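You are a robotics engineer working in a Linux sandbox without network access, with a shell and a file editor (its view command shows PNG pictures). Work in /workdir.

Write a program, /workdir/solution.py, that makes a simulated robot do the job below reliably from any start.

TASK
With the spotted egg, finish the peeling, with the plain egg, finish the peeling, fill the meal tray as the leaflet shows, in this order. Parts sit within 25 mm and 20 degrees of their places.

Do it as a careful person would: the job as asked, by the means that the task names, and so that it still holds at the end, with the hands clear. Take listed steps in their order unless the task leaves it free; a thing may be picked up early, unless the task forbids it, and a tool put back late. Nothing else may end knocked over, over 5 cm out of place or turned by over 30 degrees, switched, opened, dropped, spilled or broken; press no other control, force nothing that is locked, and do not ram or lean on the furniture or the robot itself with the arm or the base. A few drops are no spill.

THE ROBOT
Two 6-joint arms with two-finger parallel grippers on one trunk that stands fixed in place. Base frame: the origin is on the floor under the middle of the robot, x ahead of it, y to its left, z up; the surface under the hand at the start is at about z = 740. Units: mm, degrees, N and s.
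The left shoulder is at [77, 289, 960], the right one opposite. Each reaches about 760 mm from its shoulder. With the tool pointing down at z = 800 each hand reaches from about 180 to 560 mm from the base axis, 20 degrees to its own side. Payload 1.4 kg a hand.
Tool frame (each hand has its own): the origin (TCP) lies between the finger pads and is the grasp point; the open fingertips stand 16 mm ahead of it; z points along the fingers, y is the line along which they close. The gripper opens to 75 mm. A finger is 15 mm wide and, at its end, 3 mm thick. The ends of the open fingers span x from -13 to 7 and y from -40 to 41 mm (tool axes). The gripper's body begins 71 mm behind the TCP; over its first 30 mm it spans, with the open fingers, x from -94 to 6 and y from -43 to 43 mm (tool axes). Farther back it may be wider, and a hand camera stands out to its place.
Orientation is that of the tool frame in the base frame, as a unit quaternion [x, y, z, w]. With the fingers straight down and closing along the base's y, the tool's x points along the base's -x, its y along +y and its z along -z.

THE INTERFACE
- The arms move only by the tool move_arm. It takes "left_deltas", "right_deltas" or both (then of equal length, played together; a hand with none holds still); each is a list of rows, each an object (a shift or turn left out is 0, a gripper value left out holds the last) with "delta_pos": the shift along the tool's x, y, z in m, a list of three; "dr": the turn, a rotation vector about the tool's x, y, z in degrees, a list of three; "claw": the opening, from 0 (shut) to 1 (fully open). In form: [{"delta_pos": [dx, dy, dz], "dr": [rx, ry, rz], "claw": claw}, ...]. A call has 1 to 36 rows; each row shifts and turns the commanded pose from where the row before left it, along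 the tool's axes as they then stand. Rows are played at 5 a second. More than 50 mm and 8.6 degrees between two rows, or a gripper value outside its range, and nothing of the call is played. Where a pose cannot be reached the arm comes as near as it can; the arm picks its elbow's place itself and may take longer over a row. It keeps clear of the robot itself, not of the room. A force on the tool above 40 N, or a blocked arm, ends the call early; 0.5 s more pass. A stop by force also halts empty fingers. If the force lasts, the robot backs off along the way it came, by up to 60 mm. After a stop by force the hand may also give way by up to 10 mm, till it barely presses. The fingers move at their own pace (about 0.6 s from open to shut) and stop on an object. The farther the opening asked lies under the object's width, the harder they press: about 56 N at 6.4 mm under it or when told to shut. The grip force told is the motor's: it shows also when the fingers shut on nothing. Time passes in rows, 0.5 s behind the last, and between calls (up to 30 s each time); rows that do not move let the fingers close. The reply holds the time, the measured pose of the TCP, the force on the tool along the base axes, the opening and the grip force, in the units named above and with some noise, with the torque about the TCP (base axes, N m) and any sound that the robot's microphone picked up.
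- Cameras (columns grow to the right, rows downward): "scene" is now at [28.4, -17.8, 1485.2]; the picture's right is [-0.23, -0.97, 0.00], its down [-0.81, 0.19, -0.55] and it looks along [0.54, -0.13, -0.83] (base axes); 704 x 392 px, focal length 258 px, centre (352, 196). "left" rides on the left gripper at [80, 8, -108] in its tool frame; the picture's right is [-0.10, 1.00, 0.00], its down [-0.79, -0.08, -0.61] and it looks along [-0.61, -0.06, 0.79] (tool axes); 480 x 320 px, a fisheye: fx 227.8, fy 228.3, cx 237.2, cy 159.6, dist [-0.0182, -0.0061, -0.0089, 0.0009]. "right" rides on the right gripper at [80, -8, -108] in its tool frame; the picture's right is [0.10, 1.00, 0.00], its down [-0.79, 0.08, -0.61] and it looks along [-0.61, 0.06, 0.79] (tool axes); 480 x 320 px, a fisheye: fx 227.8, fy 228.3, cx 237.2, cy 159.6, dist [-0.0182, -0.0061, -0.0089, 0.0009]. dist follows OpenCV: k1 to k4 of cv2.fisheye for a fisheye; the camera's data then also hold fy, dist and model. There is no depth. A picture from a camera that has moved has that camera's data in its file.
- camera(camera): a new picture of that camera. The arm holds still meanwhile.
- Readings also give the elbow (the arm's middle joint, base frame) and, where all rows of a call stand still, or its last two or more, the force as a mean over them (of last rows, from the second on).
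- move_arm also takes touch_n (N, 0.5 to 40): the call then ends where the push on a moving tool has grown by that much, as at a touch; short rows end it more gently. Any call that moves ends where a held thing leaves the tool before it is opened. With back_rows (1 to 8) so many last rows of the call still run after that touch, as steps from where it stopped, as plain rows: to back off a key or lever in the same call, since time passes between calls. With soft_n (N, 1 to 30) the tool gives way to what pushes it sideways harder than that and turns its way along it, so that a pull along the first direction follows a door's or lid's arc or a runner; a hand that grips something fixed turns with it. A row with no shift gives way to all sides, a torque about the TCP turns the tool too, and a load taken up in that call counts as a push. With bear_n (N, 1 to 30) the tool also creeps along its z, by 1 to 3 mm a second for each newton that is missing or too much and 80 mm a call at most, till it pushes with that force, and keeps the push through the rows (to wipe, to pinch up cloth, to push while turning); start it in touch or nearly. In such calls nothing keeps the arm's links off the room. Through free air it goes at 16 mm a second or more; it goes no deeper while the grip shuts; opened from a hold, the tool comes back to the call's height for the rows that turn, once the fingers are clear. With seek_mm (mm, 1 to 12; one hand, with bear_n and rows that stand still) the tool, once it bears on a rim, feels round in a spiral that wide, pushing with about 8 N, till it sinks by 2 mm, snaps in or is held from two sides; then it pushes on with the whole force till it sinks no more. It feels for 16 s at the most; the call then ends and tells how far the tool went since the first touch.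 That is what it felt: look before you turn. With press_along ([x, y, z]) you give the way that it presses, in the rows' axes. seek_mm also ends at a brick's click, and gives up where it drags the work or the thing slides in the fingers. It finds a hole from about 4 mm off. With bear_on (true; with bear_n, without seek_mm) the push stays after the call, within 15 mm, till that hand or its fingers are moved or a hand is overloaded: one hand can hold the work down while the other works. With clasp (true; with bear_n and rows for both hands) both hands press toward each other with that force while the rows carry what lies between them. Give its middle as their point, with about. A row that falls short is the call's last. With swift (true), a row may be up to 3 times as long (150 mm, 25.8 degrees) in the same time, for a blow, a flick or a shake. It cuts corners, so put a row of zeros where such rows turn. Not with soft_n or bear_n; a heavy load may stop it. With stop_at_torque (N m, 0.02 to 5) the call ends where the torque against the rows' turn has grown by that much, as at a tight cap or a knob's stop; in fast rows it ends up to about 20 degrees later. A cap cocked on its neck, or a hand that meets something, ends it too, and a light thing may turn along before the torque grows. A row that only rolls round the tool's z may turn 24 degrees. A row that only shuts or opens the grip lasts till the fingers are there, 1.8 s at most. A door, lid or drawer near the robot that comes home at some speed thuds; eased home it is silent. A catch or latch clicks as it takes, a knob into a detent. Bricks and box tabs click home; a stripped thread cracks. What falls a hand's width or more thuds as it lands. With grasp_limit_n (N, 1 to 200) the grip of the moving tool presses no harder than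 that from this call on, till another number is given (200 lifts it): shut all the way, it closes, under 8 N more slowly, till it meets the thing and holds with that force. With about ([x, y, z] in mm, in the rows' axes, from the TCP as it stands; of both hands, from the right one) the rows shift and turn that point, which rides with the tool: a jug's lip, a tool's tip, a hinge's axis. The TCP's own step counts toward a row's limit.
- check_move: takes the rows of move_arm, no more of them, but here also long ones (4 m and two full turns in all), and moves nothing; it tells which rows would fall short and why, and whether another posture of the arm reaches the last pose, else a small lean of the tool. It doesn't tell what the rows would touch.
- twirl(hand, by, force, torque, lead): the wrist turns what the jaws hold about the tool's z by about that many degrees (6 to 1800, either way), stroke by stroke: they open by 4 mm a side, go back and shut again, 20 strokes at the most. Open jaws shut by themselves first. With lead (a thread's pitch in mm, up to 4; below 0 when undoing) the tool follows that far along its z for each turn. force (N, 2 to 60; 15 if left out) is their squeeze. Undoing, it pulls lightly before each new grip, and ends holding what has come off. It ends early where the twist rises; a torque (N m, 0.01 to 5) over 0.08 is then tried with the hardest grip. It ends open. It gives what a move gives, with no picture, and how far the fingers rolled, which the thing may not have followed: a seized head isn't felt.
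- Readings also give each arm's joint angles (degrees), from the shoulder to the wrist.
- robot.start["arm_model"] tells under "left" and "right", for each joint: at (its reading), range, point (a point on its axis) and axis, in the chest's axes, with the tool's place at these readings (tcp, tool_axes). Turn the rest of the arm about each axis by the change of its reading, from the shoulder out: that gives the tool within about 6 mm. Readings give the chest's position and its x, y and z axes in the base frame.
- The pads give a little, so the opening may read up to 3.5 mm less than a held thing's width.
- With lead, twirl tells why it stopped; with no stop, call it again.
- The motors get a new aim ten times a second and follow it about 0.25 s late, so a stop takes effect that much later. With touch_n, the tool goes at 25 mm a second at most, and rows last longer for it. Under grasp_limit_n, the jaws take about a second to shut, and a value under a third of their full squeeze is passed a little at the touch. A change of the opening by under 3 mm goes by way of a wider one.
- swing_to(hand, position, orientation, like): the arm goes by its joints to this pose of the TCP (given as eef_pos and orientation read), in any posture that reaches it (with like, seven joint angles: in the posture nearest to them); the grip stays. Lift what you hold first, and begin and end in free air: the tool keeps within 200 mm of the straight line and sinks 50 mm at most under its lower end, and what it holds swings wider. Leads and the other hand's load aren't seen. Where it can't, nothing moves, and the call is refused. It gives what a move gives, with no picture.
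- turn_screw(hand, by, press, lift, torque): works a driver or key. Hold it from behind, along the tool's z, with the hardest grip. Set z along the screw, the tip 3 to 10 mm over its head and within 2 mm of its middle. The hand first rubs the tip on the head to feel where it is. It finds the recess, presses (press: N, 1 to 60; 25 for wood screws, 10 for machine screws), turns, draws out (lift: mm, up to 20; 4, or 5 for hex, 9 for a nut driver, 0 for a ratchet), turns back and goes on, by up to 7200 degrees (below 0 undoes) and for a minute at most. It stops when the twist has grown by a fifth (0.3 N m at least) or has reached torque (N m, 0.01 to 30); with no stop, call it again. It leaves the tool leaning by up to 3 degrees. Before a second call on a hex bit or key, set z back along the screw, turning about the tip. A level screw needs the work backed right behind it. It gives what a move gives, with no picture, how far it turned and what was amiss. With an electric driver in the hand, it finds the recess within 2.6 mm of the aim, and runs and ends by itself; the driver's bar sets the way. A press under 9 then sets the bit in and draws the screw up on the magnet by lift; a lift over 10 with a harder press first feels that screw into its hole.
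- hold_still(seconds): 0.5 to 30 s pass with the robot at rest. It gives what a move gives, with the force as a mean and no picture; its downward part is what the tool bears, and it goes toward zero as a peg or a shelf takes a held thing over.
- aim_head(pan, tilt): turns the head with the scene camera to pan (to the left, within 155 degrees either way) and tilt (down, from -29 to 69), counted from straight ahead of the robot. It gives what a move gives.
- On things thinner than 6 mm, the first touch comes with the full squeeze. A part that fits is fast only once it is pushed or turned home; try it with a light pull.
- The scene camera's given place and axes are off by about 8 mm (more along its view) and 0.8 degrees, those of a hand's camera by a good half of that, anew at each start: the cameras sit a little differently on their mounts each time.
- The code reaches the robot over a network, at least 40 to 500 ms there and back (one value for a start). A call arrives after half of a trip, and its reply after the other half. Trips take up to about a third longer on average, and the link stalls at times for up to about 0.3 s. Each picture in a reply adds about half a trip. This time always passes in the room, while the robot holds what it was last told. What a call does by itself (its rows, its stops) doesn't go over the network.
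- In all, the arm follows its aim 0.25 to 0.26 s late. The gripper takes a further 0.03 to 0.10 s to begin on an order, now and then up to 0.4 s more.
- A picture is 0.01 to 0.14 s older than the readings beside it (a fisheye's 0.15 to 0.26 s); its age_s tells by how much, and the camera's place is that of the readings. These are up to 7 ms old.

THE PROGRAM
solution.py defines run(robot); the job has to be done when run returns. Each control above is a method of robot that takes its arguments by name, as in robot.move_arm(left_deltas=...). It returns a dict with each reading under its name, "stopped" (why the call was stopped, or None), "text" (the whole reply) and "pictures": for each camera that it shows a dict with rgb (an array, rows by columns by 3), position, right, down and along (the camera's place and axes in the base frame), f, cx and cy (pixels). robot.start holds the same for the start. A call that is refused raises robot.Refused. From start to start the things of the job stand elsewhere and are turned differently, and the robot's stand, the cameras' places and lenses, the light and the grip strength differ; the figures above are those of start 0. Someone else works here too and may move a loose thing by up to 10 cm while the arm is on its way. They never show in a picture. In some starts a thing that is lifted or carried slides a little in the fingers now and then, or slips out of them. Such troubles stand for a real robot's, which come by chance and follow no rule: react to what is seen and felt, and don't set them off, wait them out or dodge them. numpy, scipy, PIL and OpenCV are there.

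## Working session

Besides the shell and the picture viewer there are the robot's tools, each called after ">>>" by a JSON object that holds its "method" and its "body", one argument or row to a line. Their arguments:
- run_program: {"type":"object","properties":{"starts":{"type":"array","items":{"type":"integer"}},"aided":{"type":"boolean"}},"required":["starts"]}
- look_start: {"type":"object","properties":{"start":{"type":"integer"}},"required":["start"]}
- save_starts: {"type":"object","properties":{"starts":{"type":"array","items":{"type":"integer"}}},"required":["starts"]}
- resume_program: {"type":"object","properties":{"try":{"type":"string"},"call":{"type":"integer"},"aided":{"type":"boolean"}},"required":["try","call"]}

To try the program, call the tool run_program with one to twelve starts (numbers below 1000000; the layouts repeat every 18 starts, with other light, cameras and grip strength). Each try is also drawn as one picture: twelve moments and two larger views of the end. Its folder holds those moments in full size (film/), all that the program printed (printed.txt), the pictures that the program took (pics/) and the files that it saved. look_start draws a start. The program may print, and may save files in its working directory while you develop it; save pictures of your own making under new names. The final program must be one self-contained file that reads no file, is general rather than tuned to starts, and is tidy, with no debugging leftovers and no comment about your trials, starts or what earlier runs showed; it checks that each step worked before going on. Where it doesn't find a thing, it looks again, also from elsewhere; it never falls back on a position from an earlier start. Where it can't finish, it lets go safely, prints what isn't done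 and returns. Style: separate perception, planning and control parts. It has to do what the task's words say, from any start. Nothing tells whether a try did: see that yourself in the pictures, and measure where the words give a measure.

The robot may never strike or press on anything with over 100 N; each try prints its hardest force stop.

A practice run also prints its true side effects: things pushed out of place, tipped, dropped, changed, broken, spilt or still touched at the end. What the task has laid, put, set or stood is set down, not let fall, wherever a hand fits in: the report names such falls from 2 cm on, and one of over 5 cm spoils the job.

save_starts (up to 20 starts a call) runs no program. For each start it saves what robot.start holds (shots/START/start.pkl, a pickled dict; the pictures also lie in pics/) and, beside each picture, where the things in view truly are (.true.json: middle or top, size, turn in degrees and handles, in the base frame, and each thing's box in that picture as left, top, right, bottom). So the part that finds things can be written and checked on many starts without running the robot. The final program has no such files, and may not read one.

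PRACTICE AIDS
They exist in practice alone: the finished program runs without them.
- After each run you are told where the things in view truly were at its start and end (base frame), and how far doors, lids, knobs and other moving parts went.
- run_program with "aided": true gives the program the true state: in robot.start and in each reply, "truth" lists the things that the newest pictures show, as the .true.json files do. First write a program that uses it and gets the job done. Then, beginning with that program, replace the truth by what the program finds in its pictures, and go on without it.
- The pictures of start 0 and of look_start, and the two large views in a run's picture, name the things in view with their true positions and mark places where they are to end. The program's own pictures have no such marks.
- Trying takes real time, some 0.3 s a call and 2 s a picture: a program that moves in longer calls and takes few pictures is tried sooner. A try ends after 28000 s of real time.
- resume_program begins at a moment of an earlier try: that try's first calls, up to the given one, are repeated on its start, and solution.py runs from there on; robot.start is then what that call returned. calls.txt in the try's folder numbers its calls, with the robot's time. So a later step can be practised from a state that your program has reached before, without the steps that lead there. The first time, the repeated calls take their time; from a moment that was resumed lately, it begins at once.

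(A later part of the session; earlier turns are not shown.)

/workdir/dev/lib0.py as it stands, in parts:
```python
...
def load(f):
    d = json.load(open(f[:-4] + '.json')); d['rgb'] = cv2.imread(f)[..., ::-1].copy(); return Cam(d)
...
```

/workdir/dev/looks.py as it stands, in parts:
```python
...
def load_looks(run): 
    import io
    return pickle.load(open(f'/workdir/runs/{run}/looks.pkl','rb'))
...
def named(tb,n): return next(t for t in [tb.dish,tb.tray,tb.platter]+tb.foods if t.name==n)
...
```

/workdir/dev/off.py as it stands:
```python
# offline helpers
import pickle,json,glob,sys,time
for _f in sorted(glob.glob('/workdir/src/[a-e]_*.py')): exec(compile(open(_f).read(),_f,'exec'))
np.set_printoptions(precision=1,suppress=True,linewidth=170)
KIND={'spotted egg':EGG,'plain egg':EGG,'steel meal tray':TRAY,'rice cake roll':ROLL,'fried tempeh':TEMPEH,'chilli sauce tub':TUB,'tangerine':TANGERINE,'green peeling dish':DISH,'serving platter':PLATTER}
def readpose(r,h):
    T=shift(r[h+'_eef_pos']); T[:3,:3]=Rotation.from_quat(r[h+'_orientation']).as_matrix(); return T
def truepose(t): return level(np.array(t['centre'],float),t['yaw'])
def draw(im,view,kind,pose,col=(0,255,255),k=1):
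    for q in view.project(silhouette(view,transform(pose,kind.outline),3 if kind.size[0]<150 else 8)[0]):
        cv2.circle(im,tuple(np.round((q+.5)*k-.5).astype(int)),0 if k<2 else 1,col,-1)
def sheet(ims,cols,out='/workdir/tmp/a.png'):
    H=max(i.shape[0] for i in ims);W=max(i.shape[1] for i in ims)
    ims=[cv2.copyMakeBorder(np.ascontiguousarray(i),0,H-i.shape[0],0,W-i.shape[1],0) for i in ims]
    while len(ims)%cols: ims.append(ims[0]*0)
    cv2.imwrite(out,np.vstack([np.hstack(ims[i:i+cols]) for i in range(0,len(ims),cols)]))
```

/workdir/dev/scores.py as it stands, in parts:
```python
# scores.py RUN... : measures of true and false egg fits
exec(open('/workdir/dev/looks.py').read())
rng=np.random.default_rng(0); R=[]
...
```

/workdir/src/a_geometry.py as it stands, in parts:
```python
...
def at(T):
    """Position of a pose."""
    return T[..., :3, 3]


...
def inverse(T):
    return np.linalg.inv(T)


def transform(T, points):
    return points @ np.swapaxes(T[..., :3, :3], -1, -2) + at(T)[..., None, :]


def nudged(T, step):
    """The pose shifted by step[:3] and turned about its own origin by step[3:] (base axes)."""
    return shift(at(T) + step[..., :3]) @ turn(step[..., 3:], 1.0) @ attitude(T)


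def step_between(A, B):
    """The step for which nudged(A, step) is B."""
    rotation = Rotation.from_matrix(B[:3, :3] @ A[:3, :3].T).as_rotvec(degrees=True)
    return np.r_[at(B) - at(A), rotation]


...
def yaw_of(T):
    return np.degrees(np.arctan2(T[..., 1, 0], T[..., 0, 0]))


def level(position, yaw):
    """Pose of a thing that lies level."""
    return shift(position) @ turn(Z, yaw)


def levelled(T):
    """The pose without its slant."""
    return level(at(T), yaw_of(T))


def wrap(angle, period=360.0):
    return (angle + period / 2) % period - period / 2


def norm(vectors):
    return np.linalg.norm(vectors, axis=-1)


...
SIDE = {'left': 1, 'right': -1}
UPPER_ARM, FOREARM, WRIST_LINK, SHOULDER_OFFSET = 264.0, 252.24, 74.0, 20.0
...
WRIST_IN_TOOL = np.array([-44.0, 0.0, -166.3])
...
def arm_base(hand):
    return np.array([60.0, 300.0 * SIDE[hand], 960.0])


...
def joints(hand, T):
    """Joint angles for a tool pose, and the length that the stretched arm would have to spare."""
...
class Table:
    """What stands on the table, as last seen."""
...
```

>>> {"method": "run_program", "body": {
  "starts": [8,17,13,14,10,2],
  "aided": true
}}

```text
start 8: the program ran to its end; ended at 159 s after 94 calls; force stops 0; side effects: none; picture: runs/025_start8/film.png
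truly, at the start (base frame, mm): spotted egg middle [540.0, 320.0, 765.0], turned -16.0 degrees; plain egg middle [535.0, 238.0, 765.0], turned 9.0 degrees; steel meal tray middle [547.0, 1.0, 753.0], turned -19.0 degrees; rice cake roll middle [797.0, -292.0, 758.0], turned 115.0 degrees; rice cake roll middle [602.0, -275.0, 762.0], turned -90.0 degrees; fried tempeh middle [278.0, -195.0, 749.0], turned 143.0 degrees; chilli sauce tub middle [485.0, -324.0, 758.0], turned -93.0 degrees; tangerine middle [457.0, -255.0, 767.0], turned -90.0 degrees; green peeling dish middle [540.0, 280.0, 755.0], turned -90.0 degrees; serving platter middle [565.0, -275.0, 747.0], turned -90.0 degrees
truly, at the end (base frame, mm): spotted egg middle [540.0, 320.0, 765.0], turned -16.0 degrees; plain egg middle [535.0, 238.0, 765.0], turned 9.0 degrees; steel meal tray middle [547.0, 1.0, 753.0], turned -19.0 degrees; rice cake roll middle [471.0, -44.0, 762.0], turned 162.0 degrees; rice cake roll middle [488.0, 0.0, 762.0], turned -19.0 degrees; fried tempeh middle [278.0, -195.0, 749.0], turned 143.0 degrees; chilli sauce tub middle [484.0, -324.0, 758.0], turned -93.0 degrees; tangerine middle [456.0, -255.0, 767.0], turned -90.0 degrees; green peeling dish middle [540.0, 280.0, 755.0], turned -90.0 degrees; serving platter middle [564.0, -275.0, 747.0], turned -90.0 degrees
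Not done: the spotted egg is not peeled; the plain egg is not peeled; the spotted egg is not in its place; the plain egg is not in its place; the tempeh is not in its place; the tub is not in its place; the tangerine is not in its place.

start 17: the program ran to its end; ended at 221 s after 120 calls; force stops 0; side effects: none; picture: runs/025_start17/film.png
truly, at the start (base frame, mm): spotted egg middle [540.0, 270.0, 765.0], turned -16.0 degrees; plain egg middle [535.0, 188.0, 765.0], turned 9.0 degrees; steel meal tray middle [538.0, -50.0, 753.0], turned -94.0 degrees; rice cake roll middle [514.0, -480.0, 758.0], turned -177.0 degrees; rice cake roll middle [708.0, -41.0, 758.0], turned 82.0 degrees; fried tempeh middle [567.0, -274.0, 753.0], turned -171.0 degrees; chilli sauce tub middle [300.0, -237.0, 754.0], turned -7.0 degrees; tangerine middle [457.0, -305.0, 767.0], turned -90.0 degrees; green peeling dish middle [540.0, 230.0, 755.0], turned -90.0 degrees; serving platter middle [565.0, -325.0, 747.0], turned -90.0 degrees
truly, at the end (base frame, mm): spotted egg middle [540.0, 270.0, 765.0], turned -16.0 degrees; plain egg middle [535.0, 188.0, 765.0], turned 9.0 degrees; steel meal tray middle [498.0, -48.0, 753.0], turned -98.0 degrees; rice cake roll middle [476.0, 3.0, 762.0], turned -97.0 degrees; rice cake roll middle [580.0, -342.0, 762.0], turned 20.0 degrees; fried tempeh middle [522.0, -297.0, 753.0], turned -176.0 degrees; chilli sauce tub middle [300.0, -237.0, 754.0], turned -7.0 degrees; tangerine middle [457.0, -305.0, 767.0], turned -90.0 degrees; serving platter middle [565.0, -325.0, 747.0], turned -90.0 degrees; green peeling dish middle [540.0, 230.0, 755.0], turned -90.0 degrees
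Setback: the right arm stopped: stopped in row 2 (right hand): the arm was blocked; the commanded pose is now the measured one
Setback: the tray leaves no way to go on
Setback: the tray leaves no way to go on
Setback: the tray leaves no way to go on
Not done: the spotted egg is not peeled; the plain egg is not peeled; the spotted egg is not in its place; the plain egg is not in its place; the first roll is not in its place; the second roll is not in its place; the tempeh is not in its place; the tub is not in its place; the tangerine is not in its place.

start 13: the program ran to its end; ended at 401 s after 198 calls; force stops 0; side effects: none; picture: runs/025_start13/film.png
truly, at the start (base frame, mm): spotted egg middle [540.0, 320.0, 765.0], turned -16.0 degrees; plain egg middle [535.0, 238.0, 765.0], turned 9.0 degrees; steel meal tray middle [515.0, 12.0, 753.0], turned -90.0 degrees; rice cake roll middle [800.0, -307.0, 758.0], turned 138.0 degrees; rice cake roll middle [538.0, -335.0, 762.0], turned 149.0 degrees; fried tempeh middle [568.0, -223.0, 753.0], turned -105.0 degrees; chilli sauce tub middle [702.0, 35.0, 754.0], turned -59.0 degrees; tangerine middle [446.0, -243.0, 767.0], turned -96.0 degrees; green peeling dish middle [540.0, 280.0, 755.0], turned -90.0 degrees; serving platter middle [551.0, -274.0, 747.0], turned -96.0 degrees
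truly, at the end (base frame, mm): spotted egg middle [540.0, 320.0, 765.0], turned -16.0 degrees; plain egg middle [535.0, 238.0, 765.0], turned 9.0 degrees; steel meal tray middle [514.0, 12.0, 753.0], turned -90.0 degrees; rice cake roll middle [442.0, 67.0, 762.0], turned -89.0 degrees; rice cake roll middle [490.0, 65.0, 762.0], turned -89.0 degrees; fried tempeh middle [558.0, -224.0, 753.0], turned -106.0 degrees; chilli sauce tub middle [559.0, -12.0, 758.0], turned -98.0 degrees; tangerine middle [434.0, -242.0, 767.0], turned -97.0 degrees; green peeling dish middle [540.0, 280.0, 755.0], turned -90.0 degrees; serving platter middle [538.0, -275.0, 747.0], turned -97.0 degrees
Setback: the left arm stopped: stopped in row 16 (left hand): the held thing left the tool; the commanded pose is now the measured one
Setback: no way to get at the tub
Not done: the spotted egg is not peeled; the plain egg is not peeled; the spotted egg is not in its place; the plain egg is not in its place; the tempeh is not in its place; the tangerine is not in its place.

start 14: the program ran to its end; ended at 156 s after 89 calls; force stops 0; side effects: none; picture: runs/025_start14/film.png
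truly, at the start (base frame, mm): spotted egg middle [540.0, 220.0, 765.0], turned -16.0 degrees; plain egg middle [535.0, 138.0, 765.0], turned 9.0 degrees; steel meal tray middle [483.0, -99.0, 753.0], turned -84.0 degrees; rice cake roll middle [602.0, -375.0, 762.0], turned -90.0 degrees; fried tempeh middle [343.0, -325.0, 749.0], turned 175.0 degrees; chilli sauce tub middle [259.0, -341.0, 754.0], turned -94.0 degrees; tangerine middle [457.0, -355.0, 767.0], turned -90.0 degrees; green peeling dish middle [540.0, 180.0, 755.0], turned -90.0 degrees; serving platter middle [565.0, -375.0, 747.0], turned -90.0 degrees
truly, at the end (base frame, mm): spotted egg middle [540.0, 220.0, 765.0], turned -16.0 degrees; plain egg middle [535.0, 138.0, 765.0], turned 9.0 degrees; steel meal tray middle [483.0, -99.0, 753.0], turned -84.0 degrees; rice cake roll middle [409.0, -55.0, 762.0], turned -75.0 degrees; rice cake roll middle [454.0, -46.0, 762.0], turned -79.0 degrees; fried tempeh middle [343.0, -325.0, 749.0], turned 175.0 degrees; chilli sauce tub middle [259.0, -341.0, 754.0], turned -94.0 degrees; tangerine middle [457.0, -355.0, 767.0], turned -90.0 degrees; serving platter middle [565.0, -375.0, 747.0], turned -90.0 degrees
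Not done: the spotted egg is not peeled; the plain egg is not peeled; the spotted egg is not in its place; the plain egg is not in its place; the tempeh is not in its place; the tub is not in its place; the tangerine is not in its place.

start 10: the program ran to its end; ended at 230 s after 128 calls; force stops 0; side effects: none; picture: runs/025_start10/film.png
truly, at the start (base frame, mm): spotted egg middle [540.0, 270.0, 765.0], turned -16.0 degrees; plain egg middle [535.0, 188.0, 765.0], turned 9.0 degrees; steel meal tray middle [427.0, -65.0, 753.0], turned -100.0 degrees; rice cake roll middle [616.0, -362.0, 762.0], turned -93.0 degrees; rice cake roll middle [502.0, -343.0, 762.0], turned -144.0 degrees; fried tempeh middle [640.0, -85.0, 749.0], turned -62.0 degrees; chilli sauce tub middle [388.0, -402.0, 758.0], turned 120.0 degrees; tangerine middle [404.0, -329.0, 767.0], turned -93.0 degrees; green peeling dish middle [540.0, 230.0, 755.0], turned -90.0 degrees; serving platter middle [511.0, -356.0, 747.0], turned -93.0 degrees
truly, at the end (base frame, mm): spotted egg middle [540.0, 270.0, 765.0], turned -16.0 degrees; plain egg middle [535.0, 188.0, 765.0], turned 9.0 degrees; steel meal tray middle [426.0, -64.0, 753.0], turned -100.0 degrees; rice cake roll middle [367.0, 2.0, 762.0], turned -99.0 degrees; rice cake roll middle [414.0, -7.0, 762.0], turned -100.0 degrees; fried tempeh middle [366.0, -130.0, 753.0], turned -101.0 degrees; chilli sauce tub middle [388.0, -402.0, 758.0], turned 120.0 degrees; tangerine middle [404.0, -329.0, 767.0], turned -93.0 degrees; serving platter middle [511.0, -356.0, 747.0], turned -93.0 degrees; green peeling dish middle [540.0, 230.0, 755.0], turned -90.0 degrees
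Not done: the spotted egg is not peeled; the plain egg is not peeled; the spotted egg is not in its place; the plain egg is not in its place; the tub is not in its place; the tangerine is not in its place.

start 2: the program ran to its end; ended at 392 s after 222 calls; force stops 0; side effects: none; picture: runs/025_start2/film.png
truly, at the start (base frame, mm): spotted egg middle [540.0, 320.0, 765.0], turned -16.0 degrees; plain egg middle [535.0, 238.0, 765.0], turned 9.0 degrees; steel meal tray middle [553.0, -19.0, 753.0], turned 176.0 degrees; rice cake roll middle [648.0, -252.0, 762.0], turned 73.0 degrees; rice cake roll middle [499.0, -442.0, 758.0], turned 176.0 degrees; fried tempeh middle [357.0, -196.0, 749.0], turned 144.0 degrees; chilli sauce tub middle [749.0, -306.0, 754.0], turned 28.0 degrees; tangerine middle [457.0, -255.0, 767.0], turned -90.0 degrees; green peeling dish middle [540.0, 280.0, 755.0], turned -90.0 degrees; serving platter middle [565.0, -275.0, 747.0], turned -90.0 degrees
truly, at the end (base frame, mm): spotted egg middle [540.0, 320.0, 765.0], turned -16.0 degrees; plain egg middle [535.0, 238.0, 765.0], turned 9.0 degrees; steel meal tray middle [554.0, -18.0, 753.0], turned 176.0 degrees; rice cake roll middle [608.0, 48.0, 762.0], turned -180.0 degrees; rice cake roll middle [601.0, 1.0, 762.0], turned 179.0 degrees; fried tempeh middle [357.0, -196.0, 749.0], turned 144.0 degrees; chilli sauce tub middle [741.0, -279.0, 754.0], turned 32.0 degrees; tangerine middle [457.0, -255.0, 767.0], turned -90.0 degrees; green peeling dish middle [540.0, 280.0, 755.0], turned -90.0 degrees; serving platter middle [565.0, -275.0, 747.0], turned -90.0 degrees
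Setback: the tub leaves no way to go on
Setback: no way to get at the tub
Setback: the tub leaves no way to go on
Not done: the spotted egg is not peeled; the plain egg is not peeled; the spotted egg is not in its place; the plain egg is not in its place; the tempeh is not in its place; the tub is not in its place; the tangerine is not in its place.
```

```bash
cd /workdir; for s in 8 14; do echo == $s; grep -vE "plan cpu[0-9.]* None|relay cpu" runs/025_start$s/trace.txt | awk '/SERVED first/{p=1} p{print} /SERVED second/{p=0}' | cut -c1-200; done; echo == 17;  grep -vE "plan cpu[0-9.]* None|relay cpu" runs/025_start17/trace.txt | cut -c1-220
```

```text
== 8
 33 t61 SERVED first roll [   0.    -2.7 -179.5]
 33 t61 plan cpu3.8 4.1 r[813, -293, 763](r753 c-64 l5 t0) -> r[468, -40, 767](r484 c-53 l5 t0) gap9
 33 t61 plan cpu0.4 19.9 r[792, -276, 773](r732 c114 l-12 t-52) -> r[612, -249, 778](r554 c110 l-12 t-44) gap5
 36 t75 look#5 r[753, -292, 814](r692 c114 l-11 t-51) bias [ 0.1 -1.4  1.1] seco(2,-1,-0;-2) cpu0.4
 41 t80 look#6 r[763, -295, 793](r703 c113 l-7 t-52) bias [ 2.9 -1.4  1.1] seco(6,6,-0;-2) cpu0.5
 43 t84 down r[790, -278, 781](r729 c111 l-7 t-52) miss [ 2.5  0.8  8.7  0.1 -0.8  0. ]
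 49 t90 grip 30 r[786, -278, 776](r726 c111 l-7 t-51) opening 35.1 force 30.3
 53 t96 look#7 r[593, -247, 801](r535 c70 l-6 t-42) bias [ 2.9 -1.4  1.1] held seco(-0,5,4;-3) [ 0.4  2.  -1.1 -0.7  1.8  1.7] cpu0.2
 56 t98 look#8 r[562, -248, 795](r504 c72 l-7 t-42) bias [-4.  -1.4  1.2] plat(-4,2,0;-2) held seco(-1,4,-4;-1) [ 0.6  0.3  0.4  1.  -0.9 -0.2] cpu0.4
 59 t100 look#9 r[538, -245, 804](r481 c71 l-7 t-41) bias [-3.5 -1.4  1.4] plat(-5,2,0;-2) tang(-5,7,0;0) tub(-6,5,0;0) held seco(-2,3,-3;-1) [ 1.4 -0.1 -0.7  0.5 -1.  -0.4] cpu0.3
 65 t107 down r[572, -251, 776](r514 c71 l-8 t-42) miss [-1.9 -0.2  0.4 -0.3  0.3 -0.4]
 68 t112 let go 46.6
 70 t112 look#10 r[534, -243, 827](r477 c69 l-8 t-43) bias [-3.9 -1.4  1.4] plat(-5,2,0;-2) seco(-4,2,-0;-1) tang(-5,7,0;0) tub(-6,5,0;0) cpu0.7
 70 t112 plan cpu1.8 6.6 r[578, -267, 768](r519 c-109 l-1 t0) -> r[469, -40, 767](r484 c-53 l0 t0) gap9
 74 t126 look#11 r[579, -266, 828](r520 c-109 l-3 t-1) bias [1.1 1.2 2.1] plat(1,2,0;-2) seco(1,2,-0;-1) cpu0.6
 78 t130 look#12 r[585, -268, 801](r525 c-108 l-1 t0) bias [1.3 1.3 2.1] plat(1,2,0;-2) seco(2,2,-0;-1) cpu0.3
 79 t133 down r[583, -267, 766](r524 c-108 l0 t0) miss [-0.6 -0.  -1.3 -0.1  0.3  0.1]
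 81 t136 grip 15 r[583, -267, 762](r523 c-109 l0 t0) opening 36.7 force 13.4
 85 t144 look#13 r[471, -39, 808](r487 c-53 l0 t-2) bias [-2.5 -1.   1.6] tray(-2,5,0;-1) held seco(-1,7,-4;-2) [0.3 0.5 1.  0.3 1.4 0.7] cpu0.3
 88 t148 down r[471, -38, 768](r487 c-51 l1 t0) miss [ 1.8  1.3  7.5  0.5 -0.8  0.4]
 91 t153 let go 44.2
 93 t154 look#14 r[470, -38, 836](r486 c-51 l0 t0) bias [-2.6 -1.3  1.5] tray(-1,3,0;-2) seco(-0,5,-1;-2) firs(1,5,-1;-1) cpu0.4
 93 t154 SERVED second roll [  -0.4    2.3 -178.9]
== 14
 33 t57 SERVED first roll [  -4.9    0.2 -179.7]
 33 t57 plan cpu6.5 4.4 r[813, -369, 763](r755 c-157 l5 t0) -> r[409, -49, 767](r430 c61 l5 t0) gap9
 33 t57 plan cpu0.4 20.1 r[765, -378, 772](r709 c33 l43 t-41) -> r[597, -362, 776](r540 c-26 l44 t-34) gap5
 36 t73 look#5 r[752, -342, 820](r692 c30 l43 t-42) bias [-3.3 -1.3  0.7] seco(8,-4,-0;1) cpu0.3
 39 t76 look#6 r[753, -357, 816](r695 c35 l43 t-42) bias [-2.5 -1.3  0.7] seco(9,-3,-0;1) cpu0.4
 43 t81 look#7 r[762, -371, 789](r705 c37 l43 t-41) bias [-4.7 -1.3  0.7] seco(8,-1,-0;0) cpu0.1
 45 t85 down r[773, -389, 773](r717 c37 l43 t-42) miss [ 1.9 -1.   1.3 -0.1 -0.2 -0.1]
 51 t92 grip 30 r[772, -388, 769](r717 c37 l43 t-42) opening 37.1 force 32.0
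 55 t99 look#8 r[609, -341, 811](r550 c-27 l41 t-32) bias [-3.3  0.4  0.9] plat(-3,3,0;1) held seco(8,-3,-4;2) [ 1.2 -0.5  7.9  2.   4.3  3.5] cpu0.2
 60 t105 down r[596, -358, 776](r539 c-31 l45 t-27) miss [ 2.4  1.2  2.2  0.2 -0.3  0.1]
 63 t110 let go 52.6
 65 t111 look#9 r[621, -337, 845](r561 c-35 l47 t-26) bias [-2.4  0.8  1. ] plat(-2,3,0;1) seco(-0,3,-0;1) cpu0.2
 65 t111 plan cpu0.8 7.9 r[611, -371, 770](r556 c-37 l23 t0) -> r[411, -64, 770](r423 c63 l23 t0) gap9
 68 t115 look#10 r[613, -370, 826](r557 c-36 l22 t0) bias [-1.6  1.1  1.4] plat(-0,-2,0;1) seco(1,-2,-0;1) cpu0.3
 72 t120 look#11 r[613, -376, 803](r557 c-36 l22 t0) bias [-1.1  1.2  1.3] plat(0,-3,0;1) seco(1,-2,-0;1) cpu0.3
 73 t122 down r[613, -377, 770](r558 c-36 l22 t0) miss [ 0.8 -0.4 -0.2  0.2 -0.1 -0.3]
 75 t125 grip 15 r[611, -376, 765](r556 c-36 l22 t0) opening 36.5 force 13.6
 80 t137 look#12 r[411, -66, 809](r422 c63 l19 t0) bias [-3.7 -1.5  0.9] tray(0,7,0;1) firs(-2,8,-1;3) held seco(-1,9,-4;1) [ 0.7  0.6  2.4 -0.   0.6  0.5] cpu0.8
 83 t142 down r[411, -65, 765](r422 c72 l23 t-8) miss [ 0.5 -0.  -0.2  0.2 -0.3  0.1]
 86 t147 let go 42.0
 88 t148 look#13 r[406, -67, 827](r417 c72 l23 t-9) bias [-4.4 -1.4  0.9] tray(1,7,0;1) seco(-1,7,-1;1) firs(0,8,-1;0) cpu0.5
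 88 t148 SERVED second roll [  -0.2   -1.2 -171.6]
== 17
  4 t7 survey cpu4.3 dish(-7,-10,0;0) tray(-9,-8,0;-0) plat(-10,-6,0;-0) firs(-7,-6,-0;-2) seco(-7,-10,-0;-0) tub(-6,-5,0;0) spot(-10,-91,0;44)~-4 plai(1,73,0;20)~-4 temp(-8,-7,0;-0) tang(-8,-6,0;0) leaflet [747.1   6.4 
  7 t17 look#0 r[492, -78, 877](r485 c0 l18 t0) bias [ 2.4  2.1 -3.4] tray(-1,-3,0;3) cpu0.6
  7 t17 plan cpu0.8 5.9 r[505, -484, 767](r481 c23 l5 t-9) -> r[513, -1, 770](r542 c55 l5 t-18) gap9
 10 t23 look#1 r[506, -472, 824](r477 c21 l6 t-13) bias [ 4.2 -1.6 -5. ] plat(-6,3,0;3) firs(3,1,-0;3) cpu0.5
 15 t28 look#2 r[513, -474, 796](r485 c26 l4 t-10) bias [ 3.7 -2.1 -4.9] plat(-5,4,0;3) firs(4,2,-0;3) cpu0.3
 17 t31 down r[516, -474, 769](r488 c26 l4 t-9) miss [ 0.2  2.3  2.   0.1  0.2 -0.3]
 21 t36 grip 15 r[515, -478, 766](r488 c26 l4 t-9) opening 36.6 force 12.4
 25 t44 look#3 r[495, -4, 805](r526 c54 l5 t-15) bias [ 1.3 -1.  -4.2] tray(8,-8,0;2) held firs(6,-5,-2;1) [ 1.9  0.  -0.7  0.  -1.4  3.1] cpu0.7
 31 t51 down r[519, -7, 768](r544 c58 l1 t-17) miss [-1.4 -2.8  0.9 -0.8  0.2 -0.1]
 34 t56 let go 41.5
 36 t57 look#4 r[503, -9, 830](r529 c57 l5 t-16) bias [ 0.7  2.7 -2.9] tray(8,-4,0;3) firs(6,-5,-1;2) cpu0.5
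 36 t57 SERVED first roll [  -4.9   -5.9 -179.4]
 36 t57 plan cpu3.9 4.5 r[699, -53, 767](r684 c60 l5 t-10) -> r[476, 0, 771](r513 c52 l5 t-10) gap9
 36 t57 plan cpu0.5 7.3 r[706, -49, 784](r692 c-90 l0 t52) -> r[698, -98, 784](r669 c-86 l0 t52) gap0
 39 t72 look#5 r[705, -49, 843](r692 c-89 l0 t51) bias [ 2.5  2.7 -2.9] seco(0,1,-0;2) cpu0.4
 43 t82 drew [-23.6 -44.1   0. ] [-1.  -0.2 -9.8] [-22.1 -39.8 -10. ]
 45 t82 look#6 r[690, -76, 832](r668 c-88 l0 t54) bias [14.6  2.7 -2.9] seco(7,4,-0;2) cpu0.1
 45 t82 DRAWN second roll True [713.  -40.3 757.5] 82.75687047280763
 45 t82 plan cpu5.5 5.4 l[713, -37, 763](r735 c-69 l11 t0) -> l[478, 5, 767](r511 c-56 l11 t0) gap9
 45 t82 plan cpu0.7 15.8 r[704, -48, 772](r691 c61 l33 t-42) -> r[599, -350, 777](r541 c28 l33 t-34) gap5
 49 t101 look#7 r[666, -42, 814](r658 c59 l32 t-41) bias [15.   2.7 -2.2] tray(10,-7,0;2) seco(13,3,-0;3) cpu0.6
 54 t108 look#8 r[691, -56, 793](r676 c52 l37 t-36) bias [18.4  2.7 -2.2] seco(20,9,-0;1) cpu0.1
 57 t112 down r[708, -54, 764](r692 c53 l36 t-35) miss [-7.2  0.3 -6.7 -0.7  1.7 -0.4]
 58 t113    >> ['stopped in row 2 (right hand): the arm was blocked; the commanded pose is now the measured one']
 58 t113 SETBACK the right arm stopped: stopped in row 2 (right hand): the arm was blocked; the commanded pose is now the measured one
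 62 t119 let go 59.2
 62 t119 plan cpu5.5 5.4 r[724, -37, 767](r713 c60 l5 t-10) -> r[479, -2, 771](r514 c52 l5 t-9) gap9
 62 t119 plan cpu0.7 21.5 r[711, -74, 772](r689 c62 l23 t-41) -> r[556, -356, 777](r498 c28 l23 t-33) gap5
 65 t129 look#9 r[673, -73, 807](r653 c61 l22 t-40) bias [19.2  2.7 -2.2] seco(17,10,-0;3) firs(-13,16,-1;2) cpu1.6
 68 t133 look#10 r[689, -53, 799](r676 c59 l41 t-45) bias [18.9  2.7 -2.2] seco(22,10,-0;1) cpu0.1
 73 t139 look#11 r[715, -64, 785](r696 c58 l43 t-47) bias [15.4  2.7 -2.2] seco(15,7,-0;3) cpu0.6
 75 t142 down r[728, -71, 774](r705 c58 l43 t-47) miss [-0.  -0.   2.3  0.3 -0.4 -0.2]
 81 t147 grip 30 r[731, -69, 771](r709 c59 l43 t-48) opening 35.8 force 25.5
 85 t155 look#12 r[541, -331, 794](r481 c28 l39 t-39) bias [11.5  2.1 -4.1] plat(-4,-1,0;2) tang(5,-5,0;0) held seco(16,-0,-4;4) [ 1.5  0.9  5.3 -1.4 -7.5 -2.8] cpu0.5
 88 t157 look#13 r[542, -322, 803](r482 c23 l35 t-38) bias [10.5  2.3 -4.8] plat(3,-0,0;2) temp(34,2,0;5) tang(5,-4,0;0) held seco(15,0,-3;4) [ 0.5  0.  -0.1 -0.2  0.7 -0.5] cpu0.5
 93 t163 down r[562, -348, 778](r504 c23 l39 t-32) miss [-0.1 -0.1 -0.5  0.1 -0.2  0.3]
 96 t168 let go 48.8
 98 t169 look#14 r[561, -316, 835](r501 c19 l40 t-32) bias [11.7  2.3 -4.8] plat(6,-1,0;2) seco(7,-1,-0;1) temp(6,-1,0;2) cpu0.5
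 98 t169 SETBACK the tray leaves no way to go on
101 t173 let go 84.9
105 t184 look#15 l[503, -20, 872](r546 c0 l29 t0) bias [ 9.2 -3.8 -3.1] tray(6,7,0;0) cpu1.2
105 t184 SETBACK the tray leaves no way to go on
108 t188 let go 84.8
112 t200 look#16 r[468, -66, 857](r470 c0 l11 t0) bias [ 0.3  1.6 -3.8] tray(1,-5,0;3) cpu0.4
112 t200 SERVED second roll [ 152.5 -349.8  116.1]
112 t200 SETBACK the tray leaves no way to go on
115 t204 let go 84.9
119 t215 look#17 l[455, -14, 859](r505 c0 l25 t0) bias [ 7.6 -4.6 -3.4] tray(4,10,0;0) cpu0.5
120 t221 end pics 19 cpu 45
```

View /workdir/runs/025_start17/film.png

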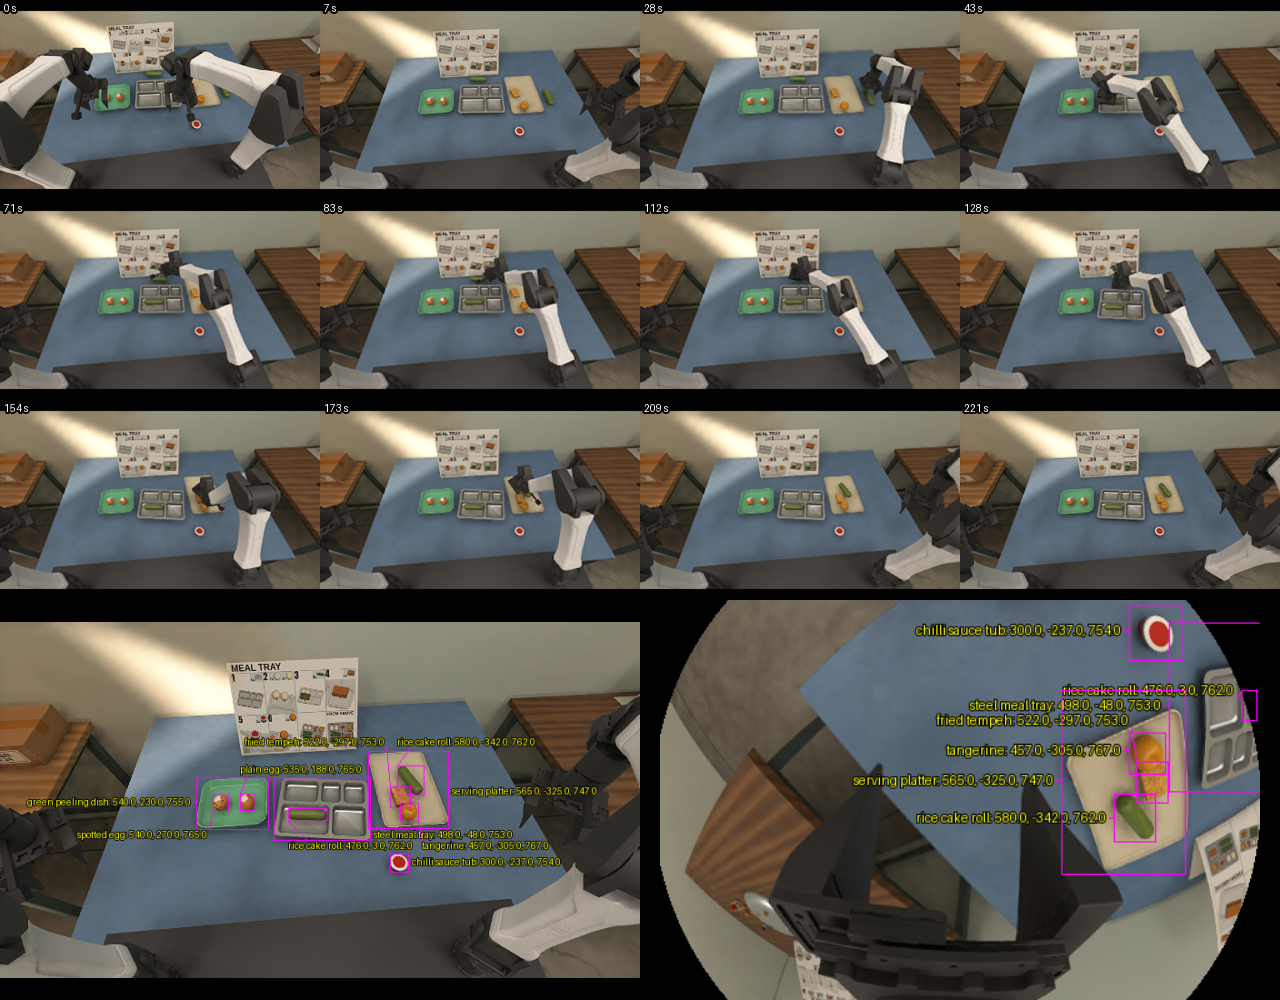

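```bash
cd /workdir; cat dev/looks.py; python dev/looks.py 025_start17 3 1 - 5 6 7 8 9 10 11 12 13
```

```text
exec(open('/workdir/dev/off.py').read())
def load_looks(run): 
    import io
    return pickle.load(open(f'/workdir/runs/{run}/looks.pkl','rb'))
def view_of(L,after=True):
    bgr=cv2.imdecode(L['jpg'],1); pic=dict(L['picture'],rgb=bgr[...,::-1].copy())
    tool1=nudged(L['reading'],L['bias']); tool0=nudged(L['reading'],L['bias0'])
    tool=tool1 if after else tool0
    v=View(pic,camera_pose(pic),L['tint']); v.pose=tool@inverse(tool1)@L['cam']; hide_hand(v,tool,L['opening'])
    return v,tool,bgr
def table_from(L,key='before'):
    tb=Table(); tb.leaflet=L['leaflet']
    for t in [tb.dish,tb.tray,tb.platter]+tb.foods: t.pose=L[key].get(t.name)
    return tb
def named(tb,n): return next(t for t in [tb.dish,tb.tray,tb.platter]+tb.foods if t.name==n)
def overlay(L,crop=None,k=1,label='',tb=None,shown=None,v=None):
    v0,tool,bgr=view_of(L); v=v or v0; tb=tb or table_from(L,'after'); shown=L['shown'] if shown is None else shown
    im=cv2.resize(bgr,None,fx=k,fy=k,interpolation=cv2.INTER_CUBIC)
    for t in tb.things:
        if gap_to(t,at(tool))<200:
            col=(0,255,255) if t.name in shown else (255,255,0) if t.name==L['held'] else (0,0,255)
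            draw(im,v,t.kind,t.pose,col,k)
            if t.kind is EGG:
                P,N=on_egg(np.array([0,0,0,0.]),np.array([10,45,80,110.])); P=transform(t.pose,P); N=transform(attitude(t.pose),N)
                for q,n,p in zip(v.project(P),N,P):
                    if dot(n,at(v.pose)-p)>0: cv2.circle(im,tuple(np.round((q+.5)*k-.5).astype(int)),2,(255,0,0),-1)
    if crop is not None:
        c=v.project(at(named(tb,crop[0]).pose)); h=crop[1]
        im=cv2.copyMakeBorder(im,*[int(400*k)]*4,0); x,y=((c.clip(-100,600)+400)*k).astype(int); h=int(h*k); im=im[y-h:y+h,x-h:x+h].copy()
    cv2.putText(im,label,(3,14),0,.5,(255,255,255),1); return im
if __name__=='__main__' and len(sys.argv)>3 and sys.argv[0].endswith('looks.py'):
    Ls=load_looks(sys.argv[1]); cols=int(sys.argv[2]); k=float(sys.argv[3]); crop=None if sys.argv[4]=='-' else (sys.argv[4].split(':')[0],int(sys.argv[4].split(':')[1]))
    sheet([overlay(Ls[int(i)],crop,k,i) for i in sys.argv[5:]],cols)
```

View /workdir/tmp/a.png

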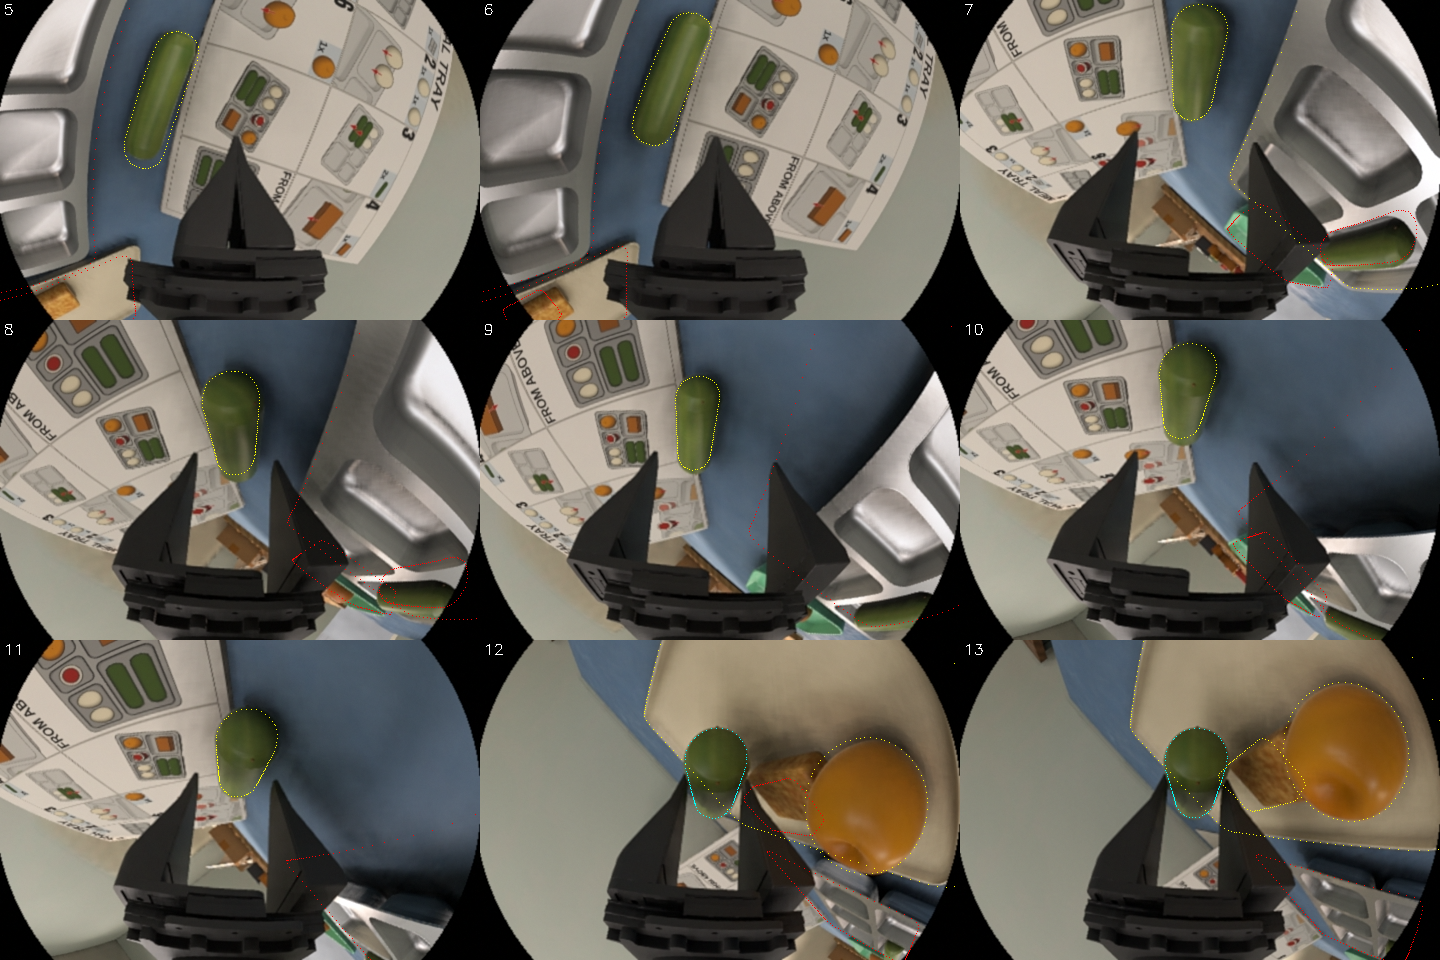

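```bash
cd /workdir; cat > dev/biasdata.py <<'E'
exec(open('/workdir/dev/looks.py').read())
import os
out={}
for p in sorted(glob.glob('/workdir/runs/02[0-9]_*/looks.pkl')):
    run=p.split('/')[-2]
    try: Ls=load_looks(run)
    except Exception as e: continue
    rows=[]
    for i,L in enumerate(Ls):
        ves=[n for n in L['shown'] if n in('dish','tray','platter')]
        if not L['truth'] or not L['shown']: continue
        n=(ves or L['shown'])[0]; est=L['after'][n]
        kind=named(Table(),n).kind
        c=[t for t in L['truth'] if KIND.get(t['name']) is kind]
        if not c: continue
        t=min(c,key=lambda t:norm(np.subtract(t['centre'],at(est))))
        tool=nudged(L['reading'],L['bias'])
        dyaw=wrap(t['yaw']-yaw_of(est),180) if ves else 0
        true=level(np.r_[t['centre'][:2],at(est)[2]],yaw_of(est)+dyaw)@inverse(levelled(est))@tool
        if abs(dyaw)>12 or norm(at(true)-at(tool))>35: continue
        rows.append(dict(i=i,hand=L['hand'],reading=L['reading'],step=step_between(L['reading'],true),vessel=bool(ves),held=L['held']))
    out[run]=rows
pickle.dump(out,open('/workdir/tmp/bias.pkl','wb')); print({k:len(v) for k,v in out.items()})
E
python dev/biasdata.py; cat > tmp/bias.py <<'E'
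exec(open('/workdir/dev/off.py').read())
D=pickle.load(open('/workdir/tmp/bias.pkl','rb'))
def jac(hand,T):
    q,_=joints(hand,T); sw=np.radians(q[0]); out=np.array([np.cos(sw),np.sin(sw),0]); n=np.cross(Z,out)
    sh=arm_base(hand)+SHOULDER_OFFSET*out; s=np.radians(q[1]); el=sh+UPPER_ARM*(np.sin(s)*out+np.cos(s)*Z)
    w=transform(T,WRIST_IN_TOOL[None])[0]; pitch=np.radians(180-q[1]-q[2]-q[3]); d=np.sin(pitch)*out-np.cos(pitch)*Z; w1=w-WRIST_LINK*d
    axes=np.array([Z,n,n,n,np.cross(n,d),T[:3,2]]); pts=np.array([arm_base(hand),sh,el,w1,w,w])
    return np.c_[np.radians(np.cross(axes,at(T)-pts)),axes].T
if __name__=='__main__':
  for run,rows in D.items():
    for h in SIDE:
        R=[r for r in rows if r['hand']==h and r['vessel']]
        if len(R)<14: continue
        J=np.array([jac(h,r['reading']) for r in R]); Y_=np.array([r['step'] for r in R]); w=np.array([1,1,1,4,4,4])/2
        A=np.concatenate([J,np.tile(np.eye(6)[:,:3],(len(R),1,1))],2)
        x=np.linalg.lstsq(np.vstack([(A*w[:,None]).reshape(-1,9),np.diag([.3]*6+[.2]*3)]),np.r_[(Y_*w).ravel(),np.zeros(9)],rcond=None)[0]
        print(run,h[0],len(R),'const',Y_.std(0),'joint',(Y_-A@x).std(0),x)
E
python tmp/bias.py
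```

```text
{'020_start0': 52, '020_start1': 38, '020_start5': 43, '020_start6': 37, '021_start13': 7, '021_start14': 3, '021_start17': 4, '021_start8': 4, '022_start0': 0, '022_start13': 0, '022_start14': 0, '022_start8': 0, '023_start0': 191, '023_start13': 134, '023_start14': 107, '023_start8': 118, '024_start0': 37, '024_start13': 59, '024_start14': 54, '024_start8': 75, '025_start10': 22, '025_start13': 34, '025_start14': 14, '025_start17': 18, '025_start2': 38, '025_start8': 14}
020_start0 l 52 const [1.3 1.5 1.  0.6 0.6 0.4] joint [1.1 1.4 0.8 0.6 0.5 0.5] [ 0.9  0.9 -0.4  0.7 -0.3 -0.8  1.9 -7.4  3.4]
020_start1 l 38 const [1.4 2.  0.9 0.4 0.5 0.4] joint [1.  1.7 1.  0.3 0.4 0.2] [-0.1  0.6  0.5 -1.5 -0.9  1.4 -1.5 -4.   5.9]
020_start5 l 43 const [2.  3.  1.5 0.5 1.3 0.8] joint [1.4 2.4 1.1 0.4 0.8 0.5] [ 0.3  0.6  0.3  1.9  0.1  3.1 11.4 -4.6  3.9]
020_start6 l 37 const [1.8 2.3 1.3 0.6 0.9 0.4] joint [1.2 2.2 1.  0.5 0.8 0.4] [ 0.1 -0.3  1.8 -1.2  0.5  1.4  5.1  1.   5. ]
023_start0 l 53 const [1.5 2.  0.9 0.5 0.7 0.3] joint [1.3 2.  1.2 0.5 0.5 0.3] [ 0.3  0.9 -0.5  0.7 -0.5 -1.3  2.9 -2.9  3. ]
023_start0 r 134 const [2.2 4.3 2.8 1.5 0.7 0.7] joint [1.4 1.8 2.2 0.8 0.4 0.2] [-0.4 -0.2  0.7  2.1 -0.9  2.7 11.7 -1.9 -0.4]
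023_start13 l 50 const [1.6 1.7 1.8 0.3 0.4 0.3] joint [1.1 1.6 0.9 0.4 0.3 0.2] [ 0.4  0.1  0.8 -1.5  1.  -0.3 -0.9  0.8  3.3]
023_start13 r 41 const [4.8 3.7 2.3 1.  0.8 0.5] joint [3.  2.8 1.5 0.4 0.4 0.3] [-0.1 -0.   0.3  0.9  0.5 -3.6  4.3  5.  -0.7]
023_start14 l 70 const [1.6 1.9 1.4 0.4 0.6 0.2] joint [1.5 1.8 1.2 0.3 0.5 0.2] [-0.1  0.4  0.2  0.3 -0.8 -0.1  3.4  0.3  1.2]
023_start14 r 33 const [2.6 4.  2.6 0.8 0.4 0.3] joint [2.2 3.2 2.5 0.6 0.3 0.3] [ 0.   0.2 -0.8  1.9  0.3  1.4  4.4 -1.4 -4.1]
023_start8 l 51 const [2.8 3.1 2.6 0.8 0.9 0.3] joint [1.8 2.3 2.  0.6 0.6 0.2] [ 0.5 -0.5  1.8 -4.3 -0.3 -2.4 -8.6 -3.8  5.3]
023_start8 r 31 const [2.8 4.4 3.  1.4 1.  0.8] joint [1.2 3.6 3.1 1.  0.8 0.9] [-0.6  0.4  0.3  0.9 -0.3 -2.2  5.1  3.4  2.4]
024_start0 r 25 const [3.1 4.  1.8 1.5 0.6 0.7] joint [2.4 2.2 2.  0.6 0.4 0.3] [-0.6 -0.3  0.9  1.9 -0.7  2.7 11.4  1.1 -0.1]
024_start13 l 16 const [1.5 2.1 0.8 0.4 0.3 0.3] joint [1.  1.9 0.9 0.5 0.3 0.1] [ 0.4  0.8 -0.9 -0.4  1.  -0.3 -3.9  3.   0.9]
024_start13 r 21 const [1.7 3.1 2.  0.4 0.7 0.4] joint [1.4 1.9 1.7 0.4 0.3 0.2] [ 0.5 -0.1  1.4 -0.5  0.6 -2.7  6.3  0.6  3.1]
024_start14 r 25 const [2.2 3.9 1.9 1.  0.3 0.4] joint [2.3 2.6 2.  0.6 0.3 0.3] [-0.1 -0.1  0.   1.4 -0.3  1.1  5.4 -1.3 -1.6]
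024_start8 l 16 const [5.3 3.2 2.4 1.  1.3 0.3] joint [5.2 3.2 3.1 1.  1.1 0.4] [  0.3  -1.3   0.6  -2.6  -0.8  -2.4 -13.1  -1.4  -8.5]
024_start8 r 27 const [2.1 3.7 3.3 0.9 0.6 0.3] joint [1.3 2.6 2.  0.4 0.4 0.4] [-0.5  0.8 -0.4  1.2 -0.7 -2.3  5.2  1.5  3.6]
```

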